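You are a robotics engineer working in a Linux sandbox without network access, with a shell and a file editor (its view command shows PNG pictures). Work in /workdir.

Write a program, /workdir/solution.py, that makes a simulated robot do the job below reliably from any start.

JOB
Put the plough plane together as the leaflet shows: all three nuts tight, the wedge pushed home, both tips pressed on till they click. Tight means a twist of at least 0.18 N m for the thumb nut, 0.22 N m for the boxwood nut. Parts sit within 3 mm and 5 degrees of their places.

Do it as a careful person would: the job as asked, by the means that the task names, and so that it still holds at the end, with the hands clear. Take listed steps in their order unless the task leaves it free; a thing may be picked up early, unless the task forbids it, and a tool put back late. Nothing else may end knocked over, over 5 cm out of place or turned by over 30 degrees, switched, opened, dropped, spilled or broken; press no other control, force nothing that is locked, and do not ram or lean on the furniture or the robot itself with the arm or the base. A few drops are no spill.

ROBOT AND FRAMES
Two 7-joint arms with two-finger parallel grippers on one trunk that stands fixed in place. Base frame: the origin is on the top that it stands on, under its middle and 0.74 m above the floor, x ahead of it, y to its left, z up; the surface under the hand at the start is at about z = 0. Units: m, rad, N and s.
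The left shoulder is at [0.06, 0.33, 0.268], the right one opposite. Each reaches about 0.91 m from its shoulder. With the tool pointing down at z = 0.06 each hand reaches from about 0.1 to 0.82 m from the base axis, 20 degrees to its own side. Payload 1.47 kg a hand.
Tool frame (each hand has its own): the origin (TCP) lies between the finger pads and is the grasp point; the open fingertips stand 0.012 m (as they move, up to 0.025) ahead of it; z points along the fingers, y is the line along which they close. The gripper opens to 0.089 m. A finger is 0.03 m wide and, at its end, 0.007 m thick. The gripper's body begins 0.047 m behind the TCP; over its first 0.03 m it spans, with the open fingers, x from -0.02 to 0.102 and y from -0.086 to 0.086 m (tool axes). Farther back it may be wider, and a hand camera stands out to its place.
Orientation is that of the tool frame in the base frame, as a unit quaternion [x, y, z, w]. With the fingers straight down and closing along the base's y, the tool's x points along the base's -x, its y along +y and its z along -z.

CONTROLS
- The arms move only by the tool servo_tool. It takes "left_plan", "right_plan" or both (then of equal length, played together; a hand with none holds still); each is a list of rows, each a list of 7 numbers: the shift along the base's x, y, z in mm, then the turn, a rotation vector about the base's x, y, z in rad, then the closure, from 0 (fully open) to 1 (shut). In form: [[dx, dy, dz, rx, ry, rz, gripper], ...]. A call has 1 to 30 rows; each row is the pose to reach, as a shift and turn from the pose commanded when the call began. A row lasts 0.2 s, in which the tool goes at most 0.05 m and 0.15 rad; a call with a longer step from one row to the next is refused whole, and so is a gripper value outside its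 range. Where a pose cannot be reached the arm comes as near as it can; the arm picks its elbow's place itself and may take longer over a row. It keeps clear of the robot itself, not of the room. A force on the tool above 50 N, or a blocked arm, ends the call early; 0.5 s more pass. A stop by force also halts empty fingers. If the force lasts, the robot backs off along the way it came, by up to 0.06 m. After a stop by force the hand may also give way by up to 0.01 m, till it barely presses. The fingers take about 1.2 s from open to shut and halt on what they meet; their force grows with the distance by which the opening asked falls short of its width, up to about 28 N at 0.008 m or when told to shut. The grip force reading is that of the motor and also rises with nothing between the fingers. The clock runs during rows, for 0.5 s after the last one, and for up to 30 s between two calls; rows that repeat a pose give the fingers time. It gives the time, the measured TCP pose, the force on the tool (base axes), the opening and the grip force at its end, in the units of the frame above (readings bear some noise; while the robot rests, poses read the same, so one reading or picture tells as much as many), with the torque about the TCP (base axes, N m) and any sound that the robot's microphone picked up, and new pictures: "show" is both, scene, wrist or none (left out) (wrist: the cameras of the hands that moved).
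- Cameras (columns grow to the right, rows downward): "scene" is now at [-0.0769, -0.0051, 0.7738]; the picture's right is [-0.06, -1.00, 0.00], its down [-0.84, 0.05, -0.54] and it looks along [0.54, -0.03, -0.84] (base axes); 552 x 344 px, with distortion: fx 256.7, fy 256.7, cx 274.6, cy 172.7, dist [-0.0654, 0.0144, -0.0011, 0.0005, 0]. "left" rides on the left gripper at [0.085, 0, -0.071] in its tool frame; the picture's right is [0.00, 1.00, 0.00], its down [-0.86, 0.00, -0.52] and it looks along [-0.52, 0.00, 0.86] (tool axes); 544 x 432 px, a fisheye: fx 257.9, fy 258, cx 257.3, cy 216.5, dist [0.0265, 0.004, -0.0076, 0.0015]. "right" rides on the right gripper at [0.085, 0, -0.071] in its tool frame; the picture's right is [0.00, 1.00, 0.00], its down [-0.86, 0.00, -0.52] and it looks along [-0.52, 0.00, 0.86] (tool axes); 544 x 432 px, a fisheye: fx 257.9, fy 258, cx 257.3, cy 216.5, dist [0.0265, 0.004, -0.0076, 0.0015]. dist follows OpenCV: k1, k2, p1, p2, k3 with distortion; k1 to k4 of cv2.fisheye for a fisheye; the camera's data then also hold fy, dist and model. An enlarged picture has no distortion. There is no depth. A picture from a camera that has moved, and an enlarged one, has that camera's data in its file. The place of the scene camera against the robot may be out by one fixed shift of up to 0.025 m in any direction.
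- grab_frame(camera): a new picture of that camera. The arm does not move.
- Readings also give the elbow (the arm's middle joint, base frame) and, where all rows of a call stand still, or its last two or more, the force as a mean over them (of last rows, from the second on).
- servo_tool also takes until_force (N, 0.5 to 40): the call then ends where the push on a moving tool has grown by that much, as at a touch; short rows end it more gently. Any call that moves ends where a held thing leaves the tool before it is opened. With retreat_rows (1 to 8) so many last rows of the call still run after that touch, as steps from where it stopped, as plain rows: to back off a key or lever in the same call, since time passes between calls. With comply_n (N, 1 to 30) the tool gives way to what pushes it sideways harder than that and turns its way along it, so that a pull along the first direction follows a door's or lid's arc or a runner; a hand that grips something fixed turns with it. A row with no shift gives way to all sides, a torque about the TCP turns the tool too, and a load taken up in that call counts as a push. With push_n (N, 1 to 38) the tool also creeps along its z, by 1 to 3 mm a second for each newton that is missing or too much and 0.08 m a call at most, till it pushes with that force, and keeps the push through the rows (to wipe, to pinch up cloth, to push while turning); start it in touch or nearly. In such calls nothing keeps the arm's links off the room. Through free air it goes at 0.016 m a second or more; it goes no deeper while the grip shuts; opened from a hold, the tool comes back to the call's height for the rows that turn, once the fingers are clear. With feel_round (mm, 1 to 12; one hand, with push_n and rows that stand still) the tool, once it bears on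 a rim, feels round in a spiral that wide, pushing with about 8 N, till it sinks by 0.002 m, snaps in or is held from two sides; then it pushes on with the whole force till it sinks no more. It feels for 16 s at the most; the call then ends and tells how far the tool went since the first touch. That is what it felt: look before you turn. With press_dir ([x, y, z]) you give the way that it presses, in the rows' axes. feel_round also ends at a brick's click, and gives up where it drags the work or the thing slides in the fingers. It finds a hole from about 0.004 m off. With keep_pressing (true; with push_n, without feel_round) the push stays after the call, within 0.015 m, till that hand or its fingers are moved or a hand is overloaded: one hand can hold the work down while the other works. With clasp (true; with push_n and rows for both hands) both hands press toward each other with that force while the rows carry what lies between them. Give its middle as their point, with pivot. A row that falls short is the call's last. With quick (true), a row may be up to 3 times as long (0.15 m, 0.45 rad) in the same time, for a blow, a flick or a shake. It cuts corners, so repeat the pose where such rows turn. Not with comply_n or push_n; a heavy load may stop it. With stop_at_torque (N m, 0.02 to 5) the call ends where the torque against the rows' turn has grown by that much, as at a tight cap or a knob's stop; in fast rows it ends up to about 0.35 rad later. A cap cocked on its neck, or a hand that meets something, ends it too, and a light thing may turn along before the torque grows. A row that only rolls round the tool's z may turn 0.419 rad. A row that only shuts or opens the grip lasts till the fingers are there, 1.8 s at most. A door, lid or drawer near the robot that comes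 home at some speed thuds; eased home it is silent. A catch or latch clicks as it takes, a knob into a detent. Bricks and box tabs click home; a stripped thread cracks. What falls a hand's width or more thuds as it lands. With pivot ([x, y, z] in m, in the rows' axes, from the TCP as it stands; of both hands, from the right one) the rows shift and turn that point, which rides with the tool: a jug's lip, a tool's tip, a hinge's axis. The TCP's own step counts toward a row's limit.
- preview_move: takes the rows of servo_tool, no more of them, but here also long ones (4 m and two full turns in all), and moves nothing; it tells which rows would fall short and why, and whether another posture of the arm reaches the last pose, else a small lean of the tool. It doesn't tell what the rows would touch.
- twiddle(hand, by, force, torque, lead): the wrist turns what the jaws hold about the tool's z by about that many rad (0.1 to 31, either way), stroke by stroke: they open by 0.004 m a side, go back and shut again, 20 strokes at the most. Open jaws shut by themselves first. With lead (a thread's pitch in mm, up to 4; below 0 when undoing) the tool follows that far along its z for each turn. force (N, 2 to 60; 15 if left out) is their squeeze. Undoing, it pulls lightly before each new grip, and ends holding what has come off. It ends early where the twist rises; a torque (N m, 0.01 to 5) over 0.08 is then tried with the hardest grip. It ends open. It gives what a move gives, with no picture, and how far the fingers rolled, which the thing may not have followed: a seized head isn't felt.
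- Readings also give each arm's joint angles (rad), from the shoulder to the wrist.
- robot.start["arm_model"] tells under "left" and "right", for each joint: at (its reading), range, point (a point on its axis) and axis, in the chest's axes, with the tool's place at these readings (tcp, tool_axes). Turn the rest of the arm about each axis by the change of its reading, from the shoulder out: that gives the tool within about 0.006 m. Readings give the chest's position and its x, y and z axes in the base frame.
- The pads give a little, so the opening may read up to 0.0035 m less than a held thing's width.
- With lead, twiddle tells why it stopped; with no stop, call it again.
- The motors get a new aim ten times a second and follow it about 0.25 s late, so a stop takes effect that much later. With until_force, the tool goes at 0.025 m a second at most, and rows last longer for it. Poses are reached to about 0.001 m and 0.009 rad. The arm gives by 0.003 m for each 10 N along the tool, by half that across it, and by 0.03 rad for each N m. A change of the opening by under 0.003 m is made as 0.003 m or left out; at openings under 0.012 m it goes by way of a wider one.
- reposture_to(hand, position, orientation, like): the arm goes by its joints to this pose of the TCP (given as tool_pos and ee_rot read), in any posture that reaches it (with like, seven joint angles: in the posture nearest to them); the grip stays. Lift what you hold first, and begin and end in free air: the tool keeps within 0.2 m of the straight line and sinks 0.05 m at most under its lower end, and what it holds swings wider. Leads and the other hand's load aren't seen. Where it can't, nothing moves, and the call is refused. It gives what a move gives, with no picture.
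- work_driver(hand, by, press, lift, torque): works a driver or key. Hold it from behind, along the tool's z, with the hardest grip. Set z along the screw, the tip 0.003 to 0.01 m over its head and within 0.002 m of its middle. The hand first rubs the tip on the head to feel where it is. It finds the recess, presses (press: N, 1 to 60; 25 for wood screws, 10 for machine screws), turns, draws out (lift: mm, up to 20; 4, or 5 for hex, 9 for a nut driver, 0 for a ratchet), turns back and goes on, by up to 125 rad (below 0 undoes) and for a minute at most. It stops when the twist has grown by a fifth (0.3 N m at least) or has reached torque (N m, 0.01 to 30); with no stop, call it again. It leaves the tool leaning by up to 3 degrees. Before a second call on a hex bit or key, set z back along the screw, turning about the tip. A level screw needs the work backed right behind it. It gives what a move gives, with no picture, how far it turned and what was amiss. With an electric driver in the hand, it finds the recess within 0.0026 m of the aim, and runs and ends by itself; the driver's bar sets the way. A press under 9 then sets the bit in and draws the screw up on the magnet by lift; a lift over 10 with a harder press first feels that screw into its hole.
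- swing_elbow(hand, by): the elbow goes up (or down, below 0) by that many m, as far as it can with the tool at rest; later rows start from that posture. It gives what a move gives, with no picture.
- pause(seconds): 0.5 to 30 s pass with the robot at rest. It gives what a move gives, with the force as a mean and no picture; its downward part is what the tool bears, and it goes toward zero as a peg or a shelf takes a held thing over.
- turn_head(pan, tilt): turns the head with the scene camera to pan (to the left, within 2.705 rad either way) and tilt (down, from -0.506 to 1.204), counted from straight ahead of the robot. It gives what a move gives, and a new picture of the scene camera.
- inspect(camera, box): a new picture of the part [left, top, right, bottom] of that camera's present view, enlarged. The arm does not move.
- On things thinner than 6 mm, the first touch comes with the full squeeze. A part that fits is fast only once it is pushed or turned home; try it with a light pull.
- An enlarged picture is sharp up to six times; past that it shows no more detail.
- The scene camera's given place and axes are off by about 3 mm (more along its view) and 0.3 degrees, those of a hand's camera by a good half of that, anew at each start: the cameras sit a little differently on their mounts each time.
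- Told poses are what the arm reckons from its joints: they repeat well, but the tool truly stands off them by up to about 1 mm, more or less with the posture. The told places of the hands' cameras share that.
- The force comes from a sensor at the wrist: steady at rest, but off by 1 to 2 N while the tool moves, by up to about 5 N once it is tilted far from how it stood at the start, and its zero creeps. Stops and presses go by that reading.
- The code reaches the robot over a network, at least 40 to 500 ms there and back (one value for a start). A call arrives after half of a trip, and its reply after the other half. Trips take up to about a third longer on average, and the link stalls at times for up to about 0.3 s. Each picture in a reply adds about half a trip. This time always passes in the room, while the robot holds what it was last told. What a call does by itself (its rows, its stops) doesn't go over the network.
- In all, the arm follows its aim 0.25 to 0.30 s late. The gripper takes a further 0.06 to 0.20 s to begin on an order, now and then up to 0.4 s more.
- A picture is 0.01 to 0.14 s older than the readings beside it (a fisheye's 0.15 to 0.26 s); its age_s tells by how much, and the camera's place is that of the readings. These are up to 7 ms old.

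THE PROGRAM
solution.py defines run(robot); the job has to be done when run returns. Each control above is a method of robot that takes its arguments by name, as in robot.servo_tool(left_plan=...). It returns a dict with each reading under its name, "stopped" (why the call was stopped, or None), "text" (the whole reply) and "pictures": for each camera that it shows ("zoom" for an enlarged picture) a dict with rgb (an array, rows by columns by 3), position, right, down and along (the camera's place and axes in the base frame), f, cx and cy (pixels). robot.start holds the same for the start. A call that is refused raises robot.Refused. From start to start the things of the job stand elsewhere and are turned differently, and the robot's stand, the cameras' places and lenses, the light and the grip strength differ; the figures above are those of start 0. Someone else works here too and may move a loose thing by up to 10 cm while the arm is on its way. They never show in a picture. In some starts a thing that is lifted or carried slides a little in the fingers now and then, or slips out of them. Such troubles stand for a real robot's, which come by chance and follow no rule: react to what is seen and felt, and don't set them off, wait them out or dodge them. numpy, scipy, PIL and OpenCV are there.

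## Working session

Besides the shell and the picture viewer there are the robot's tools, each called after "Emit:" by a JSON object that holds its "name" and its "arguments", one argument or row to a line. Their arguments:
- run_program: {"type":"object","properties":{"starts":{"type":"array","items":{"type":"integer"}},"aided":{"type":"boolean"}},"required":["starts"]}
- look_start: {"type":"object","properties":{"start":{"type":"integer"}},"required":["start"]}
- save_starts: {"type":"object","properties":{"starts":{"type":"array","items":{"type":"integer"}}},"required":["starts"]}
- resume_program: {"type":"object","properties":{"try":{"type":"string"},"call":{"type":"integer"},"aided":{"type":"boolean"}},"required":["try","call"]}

Start 0 reads:
time_s: 0.0
left_tool_pos: [0.4112, 0.2126, 0.2806]
left_ee_rot: [0.001, 1.0, 0.0, 0.0]
left_force: [0.0, 0.0, 0.0]
left_ft_torque: [0.0, 0.0, 0.0]
left_grip_width: 0.0888
left_finger_force: 0.0
left_joint angles: [0.417, -0.367, -0.082, 2.253, -0.031, 1.253, -2.791]
left_elbow: [0.01, 0.3571, 0.5598]
right_tool_pos: [0.4108, -0.2124, 0.2858]
right_ee_rot: [0.0, 1.0, 0.0, 0.0]
right_force: [0.0, 0.0, 0.0]
right_ft_torque: [0.0, 0.0, 0.0]
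right_grip_width: 0.0888
right_finger_force: 0.0
right_joint angles: [1.375, -0.599, -0.833, 2.215, -0.438, 1.377, -2.412]
right_elbow: [0.0711, -0.4709, 0.5302]
chest position: [0.0001, 0.0001, 0.2681]
chest axes: [[1.0, -0.0002, 0.0], [0.0002, 1.0, 0.0], [0.0, 0.0, 1.0]]
head pan, tilt: [-0.061, 1.0]
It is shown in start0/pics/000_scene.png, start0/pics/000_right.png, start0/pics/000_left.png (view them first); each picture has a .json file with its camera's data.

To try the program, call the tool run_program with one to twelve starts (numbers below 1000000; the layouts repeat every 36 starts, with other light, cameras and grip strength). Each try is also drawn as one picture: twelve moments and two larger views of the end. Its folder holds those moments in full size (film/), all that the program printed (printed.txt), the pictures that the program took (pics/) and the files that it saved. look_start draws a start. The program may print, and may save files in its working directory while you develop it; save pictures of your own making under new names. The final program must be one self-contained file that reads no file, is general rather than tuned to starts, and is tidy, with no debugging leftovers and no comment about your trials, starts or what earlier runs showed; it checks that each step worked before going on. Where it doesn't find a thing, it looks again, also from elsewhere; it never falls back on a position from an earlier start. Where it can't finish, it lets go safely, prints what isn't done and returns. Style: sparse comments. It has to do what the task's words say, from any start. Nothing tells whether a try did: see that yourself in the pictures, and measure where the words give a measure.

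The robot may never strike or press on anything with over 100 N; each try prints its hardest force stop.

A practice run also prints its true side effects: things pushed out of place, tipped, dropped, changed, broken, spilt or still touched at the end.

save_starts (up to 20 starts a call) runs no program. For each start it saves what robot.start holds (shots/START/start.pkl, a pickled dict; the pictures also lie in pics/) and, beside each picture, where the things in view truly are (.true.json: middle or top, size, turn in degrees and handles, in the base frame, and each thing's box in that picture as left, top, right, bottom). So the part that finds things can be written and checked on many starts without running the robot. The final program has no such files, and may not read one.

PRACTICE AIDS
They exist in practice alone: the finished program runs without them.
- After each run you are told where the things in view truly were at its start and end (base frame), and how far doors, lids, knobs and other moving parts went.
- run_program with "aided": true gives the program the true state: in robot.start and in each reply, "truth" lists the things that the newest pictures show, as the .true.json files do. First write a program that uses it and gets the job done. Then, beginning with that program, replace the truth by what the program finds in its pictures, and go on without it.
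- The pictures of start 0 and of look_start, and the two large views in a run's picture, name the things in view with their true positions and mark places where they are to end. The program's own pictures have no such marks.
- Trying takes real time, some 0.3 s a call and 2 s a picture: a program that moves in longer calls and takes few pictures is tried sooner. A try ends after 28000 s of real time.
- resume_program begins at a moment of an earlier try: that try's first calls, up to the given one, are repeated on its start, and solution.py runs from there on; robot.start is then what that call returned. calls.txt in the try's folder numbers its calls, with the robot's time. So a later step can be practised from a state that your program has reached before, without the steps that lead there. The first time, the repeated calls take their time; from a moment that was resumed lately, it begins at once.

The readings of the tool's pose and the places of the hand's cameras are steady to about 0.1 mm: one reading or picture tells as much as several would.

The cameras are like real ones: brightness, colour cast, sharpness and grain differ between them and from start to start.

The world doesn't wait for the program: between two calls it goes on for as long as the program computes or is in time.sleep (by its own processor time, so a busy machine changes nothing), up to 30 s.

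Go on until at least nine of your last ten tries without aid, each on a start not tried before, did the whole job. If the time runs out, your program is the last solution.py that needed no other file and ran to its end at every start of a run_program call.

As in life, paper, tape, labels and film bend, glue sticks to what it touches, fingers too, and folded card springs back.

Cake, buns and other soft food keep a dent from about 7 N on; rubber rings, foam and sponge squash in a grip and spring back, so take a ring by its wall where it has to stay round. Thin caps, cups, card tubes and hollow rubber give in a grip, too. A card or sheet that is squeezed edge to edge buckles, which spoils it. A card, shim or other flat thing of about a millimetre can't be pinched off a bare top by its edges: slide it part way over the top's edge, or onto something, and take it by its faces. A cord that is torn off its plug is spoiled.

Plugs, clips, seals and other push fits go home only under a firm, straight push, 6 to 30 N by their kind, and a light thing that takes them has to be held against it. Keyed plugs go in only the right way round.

```bash
cd /workdir; ls -laR . | head -50; for f in start0/pics/*.json; do echo $f; cat $f; echo; done; nproc; free -g; python3 -c "import cv2, scipy, numpy; print(cv2.__version__, scipy.__version__, numpy.__version__)"; pip list 2>/dev/null
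```

```text
.:
total 16
drwxr-xr-x  4 agent agent 4096 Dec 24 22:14 .
drwxr-xr-x 22 root  root  4096 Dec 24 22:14 ..
drwxr-xr-x  2 agent agent 4096 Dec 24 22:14 pics
drwxr-xr-x  3 agent agent 4096 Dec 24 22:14 start0

./pics:
total 8
drwxr-xr-x 2 agent agent 4096 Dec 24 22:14 .
drwxr-xr-x 4 agent agent 4096 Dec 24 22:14 ..

./start0:
total 12
drwxr-xr-x 3 agent agent 4096 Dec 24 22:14 .
drwxr-xr-x 4 agent agent 4096 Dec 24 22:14 ..
drwxr-xr-x 2 agent agent 4096 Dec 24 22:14 pics

./start0/pics:
total 860
drwxr-xr-x 2 agent agent   4096 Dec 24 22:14 .
drwxr-xr-x 3 agent agent   4096 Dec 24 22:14 ..
-rw-r--r-- 1 agent agent    269 Jan  1  1970 000_left.json
-rw-r--r-- 1 agent agent 330196 Jan  1  1970 000_left.png
-rw-r--r-- 1 agent agent    269 Jan  1  1970 000_right.json
-rw-r--r-- 1 agent agent 278271 Jan  1  1970 000_right.png
-rw-r--r-- 1 agent agent    278 Jan  1  1970 000_scene.json
-rw-r--r-- 1 agent agent 247753 Jan  1  1970 000_scene.png
start0/pics/000_left.json
{"position": [0.326, 0.2122, 0.3508], "right": [0.0011, 1.0, 0.0011], "down": [0.8557, -0.0015, 0.5175], "along": [0.5175, 0.0004, -0.8557], "f": 257.9, "cx": 257.3, "cy": 216.5, "fy": 258.0, "dist": [0.0265, 0.004, -0.0076, 0.0015], "model": "fisheye", "age_s": 0.213}
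start0/pics/000_right.json
{"position": [0.325, -0.212, 0.3561], "right": [0.0009, 1.0, 0.0013], "down": [0.8565, -0.0014, 0.5163], "along": [0.5163, 0.0006, -0.8565], "f": 257.9, "cx": 257.3, "cy": 216.5, "fy": 258.0, "dist": [0.0265, 0.004, -0.0076, 0.0015], "model": "fisheye", "age_s": 0.182}
start0/pics/000_scene.json
{"position": [-0.0769, -0.0051, 0.7738], "right": [-0.061, -0.9981, 0.0], "down": [-0.8397, 0.0513, -0.5406], "along": [0.5396, -0.033, -0.8413], "f": 256.7, "cx": 274.6, "cy": 172.7, "fy": 256.7, "dist": [-0.0654, 0.0144, -0.0011, 0.0005, 0], "model": "radial", "age_s": 0.045}
2
               total        used        free      shared  buff/cache   available
Mem:               3           0           3           0           0           3
Swap:              0           0           0
4.12.0 1.16.1 2.3.5
```

View /workdir/start0/pics/000_scene.png

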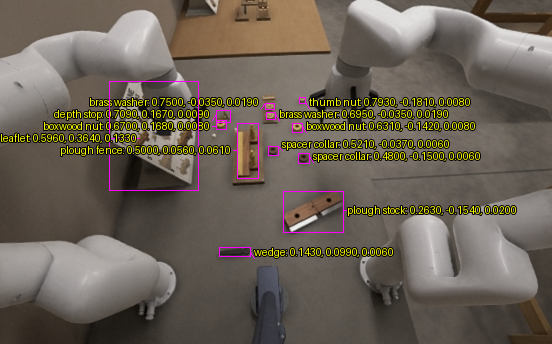

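View /workdir/start0/pics/000_right.png

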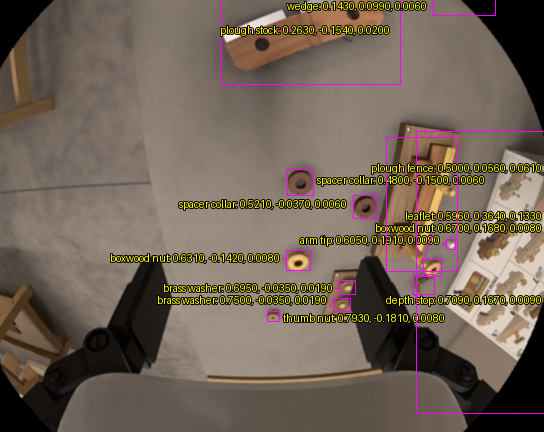

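View /workdir/start0/pics/000_left.png

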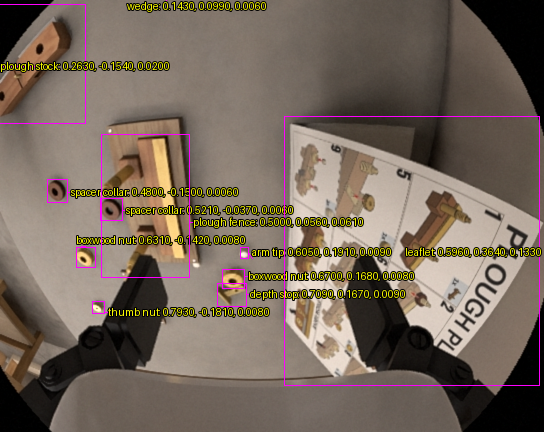

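Emit:
{"name": "save_starts", "arguments": {
  "starts": [0,1,2,3,4,5,6,7,8,9,10,11,12,13,14,15,16,17,18,19]
}}

```text
shots/0: start.pkl, pics/000_scene.true.json, pics/000_right.true.json, pics/000_left.true.json
shots/1: start.pkl, pics/000_scene.true.json, pics/000_right.true.json, pics/000_left.true.json
shots/2: start.pkl, pics/000_scene.true.json, pics/000_right.true.json, pics/000_left.true.json
shots/3: start.pkl, pics/000_scene.true.json, pics/000_right.true.json, pics/000_left.true.json
shots/4: start.pkl, pics/000_scene.true.json, pics/000_right.true.json, pics/000_left.true.json
shots/5: start.pkl, pics/000_scene.true.json, pics/000_right.true.json, pics/000_left.true.json
shots/6: start.pkl, pics/000_scene.true.json, pics/000_right.true.json, pics/000_left.true.json
shots/7: start.pkl, pics/000_scene.true.json, pics/000_right.true.json, pics/000_left.true.json
shots/8: start.pkl, pics/000_scene.true.json, pics/000_right.true.json, pics/000_left.true.json
shots/9: start.pkl, pics/000_scene.true.json, pics/000_right.true.json, pics/000_left.true.json
shots/10: start.pkl, pics/000_scene.true.json, pics/000_right.true.json, pics/000_left.true.json
shots/11: start.pkl, pics/000_scene.true.json, pics/000_right.true.json, pics/000_left.true.json
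shots/12: start.pkl, pics/000_scene.true.json, pics/000_right.true.json, pics/000_left.true.json
shots/13: start.pkl, pics/000_scene.true.json, pics/000_right.true.json, pics/000_left.true.json
shots/14: start.pkl, pics/000_scene.true.json, pics/000_right.true.json, pics/000_left.true.json
shots/15: start.pkl, pics/000_scene.true.json, pics/000_right.true.json, pics/000_left.true.json
shots/16: start.pkl, pics/000_scene.true.json, pics/000_right.true.json, pics/000_left.true.json
shots/17: start.pkl, pics/000_scene.true.json, pics/000_right.true.json, pics/000_left.true.json
shots/18: start.pkl, pics/000_scene.true.json, pics/000_right.true.json, pics/000_left.true.json
shots/19: start.pkl, pics/000_scene.true.json, pics/000_right.true.json, pics/000_left.true.json
```

Emit:
{"name": "look_start", "arguments": {
  "start": 1
}}

```text
time_s: 0.0
left_tool_pos: [0.4327, 0.1643, 0.2894]
left_ee_rot: [0.0, 1.0, 0.0, 0.0]
left_force: [0.0, 0.0, 0.0]
left_ft_torque: [0.0, 0.0, 0.0]
left_grip_width: 0.0888
left_finger_force: 0.2
left_joint angles: [0.691, -0.246, -0.244, 2.114, -0.061, 1.267, -2.669]
left_elbow: [0.0509, 0.3538, 0.565]
right_tool_pos: [0.3618, -0.1501, 0.348]
right_ee_rot: [0.0, 1.0, 0.0, 0.0]
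right_force: [0.0, 0.0, 0.0]
right_ft_torque: [0.0, 0.0, 0.0]
right_grip_width: 0.0888
right_finger_force: 0.0
right_joint angles: [1.026, -0.466, -0.374, 2.107, -0.166, 1.475, -2.435]
right_elbow: [0.0311, -0.4149, 0.552]
chest position: [-0.0001, -0.0, 0.268]
chest axes: [[1.0, -0.0002, 0.0], [0.0002, 1.0, 0.0], [0.0, 0.0, 1.0]]
head pan, tilt: [-0.188, 0.997]
pictures: runs/002_start1/pics/000_scene.png, runs/002_start1/pics/000_right.png, runs/002_start1/pics/000_left.png
```

```bash
cd /workdir; ls -R shots/0 runs; cat shots/0/pics/000_scene.true.json; echo; python3 -c "
import pickle
d=pickle.load(open('shots/0/start.pkl','rb'))
for k,v in d.items():
    if k=='pictures':
        for c,p in v.items(): print(c,{a:(b if a!='rgb' else b.shape) for a,b in p.items()})
    else: print(k,':',v)
"
```

```text
runs:
002_start1

runs/002_start1:
pics

runs/002_start1/pics:
000_left.json
000_left.png
000_right.json
000_right.png
000_scene.json
000_scene.png

shots/0:
pics
start.pkl

shots/0/pics:
000_left.json
000_left.png
000_left.true.json
000_right.json
000_right.png
000_right.true.json
000_scene.json
000_scene.png
000_scene.true.json
{"time_s": 0.0, "things": [{"name": "plough stock", "centre": [0.263, -0.154, 0.02], "size": [0.2, 0.068, 0.04], "yaw": 114.0, "tilt": 0, "foot_top_z": [0.0, 0.04], "box": [283, 191, 343, 232]}, {"name": "wedge", "centre": [0.143, 0.099, 0.006], "size": [0.094, 0.021, 0.011], "yaw": 92.0, "tilt": 0, "foot_top_z": [0.0, 0.011], "box": [219, 247, 250, 256]}, {"name": "depth stop", "centre": [0.709, 0.167, 0.009], "size": [0.044, 0.048, 0.018], "yaw": -152.0, "tilt": 0, "foot_top_z": [0.0, 0.018], "box": [216, 110, 230, 122]}, {"name": "spacer collar", "centre": [0.521, -0.037, 0.006], "size": [0.037, 0.037, 0.012], "yaw": -166.0, "tilt": 0, "foot_top_z":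 [0.0, 0.012], "box": [268, 146, 278, 155]}, {"name": "brass washer", "centre": [0.695, -0.035, 0.019], "size": [0.035, 0.035, 0.004], "yaw": 0.0, "tilt": 0, "foot_top_z": [0.017, 0.021], "box": [266, 112, 275, 119]}, {"name": "spacer collar", "centre": [0.48, -0.15, 0.006], "size": [0.037, 0.037, 0.012], "yaw": -21.0, "tilt": 0, "foot_top_z": [0.0, 0.012], "box": [298, 153, 309, 163]}, {"name": "brass washer", "centre": [0.75, -0.035, 0.019], "size": [0.035, 0.035, 0.004], "yaw": 0.0, "tilt": 0, "foot_top_z": [0.017, 0.021], "box": [265, 103, 274, 109]}, {"name": "thumb nut", "centre": [0.793, -0.181, 0.008], "size": [0.026, 0.026, 0.015], "yaw": 29.0, "tilt": 0, "foot_top_z": [0.0, 0.015], "box": [299, 97, 305, 103]}, {"name": "boxwood nut", "centre": [0.631, -0.142, 0.008], "size": [0.039, 0.039, 0.016], "yaw": 112.0, "tilt": 0, "foot_top_z": [0.0, 0.016], "box": [292, 123, 302, 132]}, {"name": "arm tip", "centre": [0.605, 0.191, 0.009], "size": [0.015, 0.015, 0.017], "yaw": 164.0, "tilt": 0, "foot_top_z": [0.0, 0.017]}, {"name": "boxwood nut", "centre": [0.67, 0.168, 0.008], "size": [0.039, 0.039, 0.016], "yaw": 92.0, "tilt": 0, "foot_top_z": [0.0, 0.016], "box": [216, 120, 226, 129]}, {"name": "leaflet", "centre": [0.596, 0.364, 0.133], "size": [0.42, 0.193, 0.265], "yaw": 3.0, "tilt": 0, "foot_top_z": [0.0, 0.265], "box": [109, 81, 198, 190]}, {"name": "plough fence", "centre": [0.5, 0.056, 0.061], "size": [0.2, 0.074, 0.105], "yaw": 0.0, "tilt": 0, "foot_top_z": [0.008, 0.113], "box": [237, 123, 258, 178]}]}
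stopped : None
text : time_s: 0.0
left_tool_pos: [0.4112, 0.2126, 0.2806]
left_ee_rot: [0.001, 1.0, 0.0, 0.0]
left_force: [0.0, 0.0, 0.0]
left_ft_torque: [0.0, 0.0, 0.0]
left_grip_width: 0.0888
left_finger_force: 0.0
left_joint angles: [0.417, -0.367, -0.082, 2.253, -0.031, 1.253, -2.791]
left_elbow: [0.01, 0.3571, 0.5598]
right_tool_pos: [0.4108, -0.2124, 0.2858]
right_ee_rot: [0.0, 1.0, 0.0, 0.0]
right_force: [0.0, 0.0, 0.0]
right_ft_torque: [0.0, 0.0, 0.0]
right_grip_width: 0.0888
right_finger_force: 0.0
right_joint angles: [1.375, -0.599, -0.833, 2.215, -0.438, 1.377, -2.412]
right_elbow: [0.0711, -0.4709, 0.5302]
chest position: [0.0001, 0.0001, 0.2681]
chest axes: [[1.0, -0.0002, 0.0], [0.0002, 1.0, 0.0], [0.0, 0.0, 1.0]]
head pan, tilt: [-0.061, 1.0]
time_s : 0.0
left_tool_pos : [0.4112, 0.2126, 0.2806]
left_ee_rot : [0.001, 1.0, 0.0, 0.0]
left_force : [0.0, 0.0, 0.0]
left_ft_torque : [0.0, 0.0, 0.0]
left_grip_width : 0.0888
left_finger_force : 0.0
left_joint angles : [0.417, -0.367, -0.082, 2.253, -0.031, 1.253, -2.791]
left_elbow : [0.01, 0.3571, 0.5598]
right_tool_pos : [0.4108, -0.2124, 0.2858]
right_ee_rot : [0.0, 1.0, 0.0, 0.0]
right_force : [0.0, 0.0, 0.0]
right_ft_torque : [0.0, 0.0, 0.0]
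right_grip_width : 0.0888
right_finger_force : 0.0
right_joint angles : [1.375, -0.599, -0.833, 2.215, -0.438, 1.377, -2.412]
right_elbow : [0.0711, -0.4709, 0.5302]
chest position : [0.0001, 0.0001, 0.2681]
chest axes : [[1.0, -0.0002, 0.0], [0.0002, 1.0, 0.0], [0.0, 0.0, 1.0]]
head pan, tilt : [-0.061, 1.0]
scene {'position': array([-0.0769, -0.0051,  0.7738]), 'right': array([-0.061 , -0.9981,  0.    ]), 'down': array([-0.8397,  0.0513, -0.5406]), 'along': array([ 0.5396, -0.033 , -0.8413]), 'f': 256.7, 'cx': 274.6, 'cy': 172.7, 'fy': 256.7, 'dist': array([-0.0654,  0.0144, -0.0011,  0.0005,  0.    ]), 'model': 'radial', 'age_s': 0.045, 'rgb': (344, 552, 3)}
right {'position': array([ 0.325 , -0.212 ,  0.3561]), 'right': array([9.0e-04, 1.0e+00, 1.3e-03]), 'down': array([ 0.8565, -0.0014,  0.5163]), 'along': array([ 5.163e-01,  6.000e-04, -8.565e-01]), 'f': 257.9, 'cx': 257.3, 'cy': 216.5, 'fy': 258.0, 'dist': array([ 0.0265,  0.004 , -0.0076,  0.0015]), 'model': 'fisheye', 'age_s': 0.182, 'rgb': (432, 544, 3)}
left {'position': array([0.326 , 0.2122, 0.3508]), 'right': array([0.0011, 1.    , 0.0011]), 'down': array([ 0.8557, -0.0015,  0.5175]), 'along': array([ 5.175e-01,  4.000e-04, -8.557e-01]), 'f': 257.9, 'cx': 257.3, 'cy': 216.5, 'fy': 258.0, 'dist': array([ 0.0265,  0.004 , -0.0076,  0.0015]), 'model': 'fisheye', 'age_s': 0.213, 'rgb': (432, 544, 3)}
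arm_model : {'left': {'at': [0.41713, -0.36687, -0.08151, 2.25322, -0.03124, 1.2535, -2.79165], 'range': [[-3.05433, 3.05433], [-2.02458, 2.05949], [-3.05433, 3.05433], [-0.05236, 3.15905], [-3.05433, 3.05433], [-1.65806, 3.10669], [-3.05433, 3.05433]], 'point': [[0.06, 0.33, 0.0], [0.06, 0.33, 0.0], [-0.0361, 0.3726, 0.2735], [0.0103, 0.3567, 0.2923], [0.3395, 0.2389, 0.2593], [0.3395, 0.2389, 0.2593], [0.4109, 0.2128, 0.1623]], 'axis': [[0.0, 0.0, -1.0], [0.4051, 0.9143, 0.0], [0.3279, -0.1453, -0.9335], [0.3343, 0.942, -0.0292], [-0.8925, 0.3263, 0.3114], [0.3436, 0.9391, 0.0005], [-0.0008, -0.0002, 1.0]], 'slides': [False, False, False, False, False, False, False], 'tcp': [0.411, 0.2128, 0.0125], 'tool_axes': [[-1.0, 0.0008, -0.0008], [0.0008, 1.0, 0.0002], [0.0008, 0.0002, -1.0]]}, 'right': {'at': [1.3748, -0.599, -0.83252, 2.21552, -0.43825, 1.37706, -2.41292], 'range': [[-3.05433, 3.05433], [-2.02458, 2.05949], [-3.05433, 3.05433], [-0.05236, 3.15905], [-3.05433, 3.05433], [-1.65806, 3.10669], [-3.05433, 3.05433]], 'point': [[0.06, -0.33, 0.0], [0.06, -0.33, 0.0], [0.0278, -0.4921, 0.242], [0.0716, -0.471, 0.2619], [0.3544, -0.2629, 0.2647], [0.3544, -0.2629, 0.2647], [0.4111, -0.2123, 0.1676]], 'axis': [[0.0, 0.0, 1.0], [-0.9809, 0.1947, 0.0], [-0.1098, -0.5531, 0.8259], [-0.5412, 0.7302, 0.417], [0.7323, 0.653, -0.193], [-0.6655, 0.7464, 0.0007], [-0.0009, 0.0002, -1.0]], 'slides': [False, False, False, False, False, False, False], 'tcp': [0.411, -0.2123, 0.0178], 'tool_axes': [[-1.0, 0.0006, 0.0009], [0.0006, 1.0, 0.0002], [-0.0009, 0.0002, -1.0]]}}
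```

View /workdir/runs/002_start1/pics/000_scene.png

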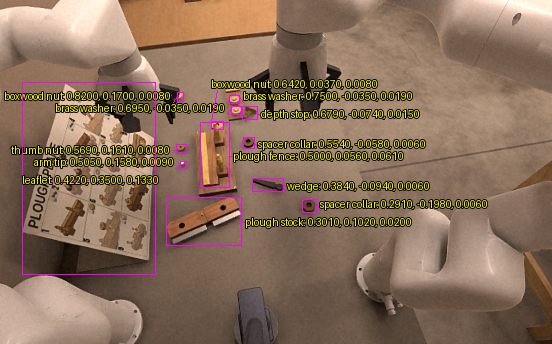

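Emit:
{"name": "save_starts", "arguments": {
  "starts": [20,21,22,23,24,25,26,27,28,29,30,31,32,33,34,35,36,37,38,39]
}}

```text
shots/20: start.pkl, pics/000_scene.true.json, pics/000_right.true.json, pics/000_left.true.json
shots/21: start.pkl, pics/000_scene.true.json, pics/000_right.true.json, pics/000_left.true.json
shots/22: start.pkl, pics/000_scene.true.json, pics/000_right.true.json, pics/000_left.true.json
shots/23: start.pkl, pics/000_scene.true.json, pics/000_right.true.json, pics/000_left.true.json
shots/24: start.pkl, pics/000_scene.true.json, pics/000_right.true.json, pics/000_left.true.json
shots/25: start.pkl, pics/000_scene.true.json, pics/000_right.true.json, pics/000_left.true.json
shots/26: start.pkl, pics/000_scene.true.json, pics/000_right.true.json, pics/000_left.true.json
shots/27: start.pkl, pics/000_scene.true.json, pics/000_right.true.json, pics/000_left.true.json
shots/28: start.pkl, pics/000_scene.true.json, pics/000_right.true.json, pics/000_left.true.json
shots/29: start.pkl, pics/000_scene.true.json, pics/000_right.true.json, pics/000_left.true.json
shots/30: start.pkl, pics/000_scene.true.json, pics/000_right.true.json, pics/000_left.true.json
shots/31: start.pkl, pics/000_scene.true.json, pics/000_right.true.json, pics/000_left.true.json
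shots/32: start.pkl, pics/000_scene.true.json, pics/000_right.true.json, pics/000_left.true.json
shots/33: start.pkl, pics/000_scene.true.json, pics/000_right.true.json, pics/000_left.true.json
shots/34: start.pkl, pics/000_scene.true.json, pics/000_right.true.json, pics/000_left.true.json
shots/35: start.pkl, pics/000_scene.true.json, pics/000_right.true.json, pics/000_left.true.json
shots/36: start.pkl, pics/000_scene.true.json, pics/000_right.true.json, pics/000_left.true.json
shots/37: start.pkl, pics/000_scene.true.json, pics/000_right.true.json, pics/000_left.true.json
shots/38: start.pkl, pics/000_scene.true.json, pics/000_right.true.json, pics/000_left.true.json
shots/39: start.pkl, pics/000_scene.true.json, pics/000_right.true.json, pics/000_left.true.json
```

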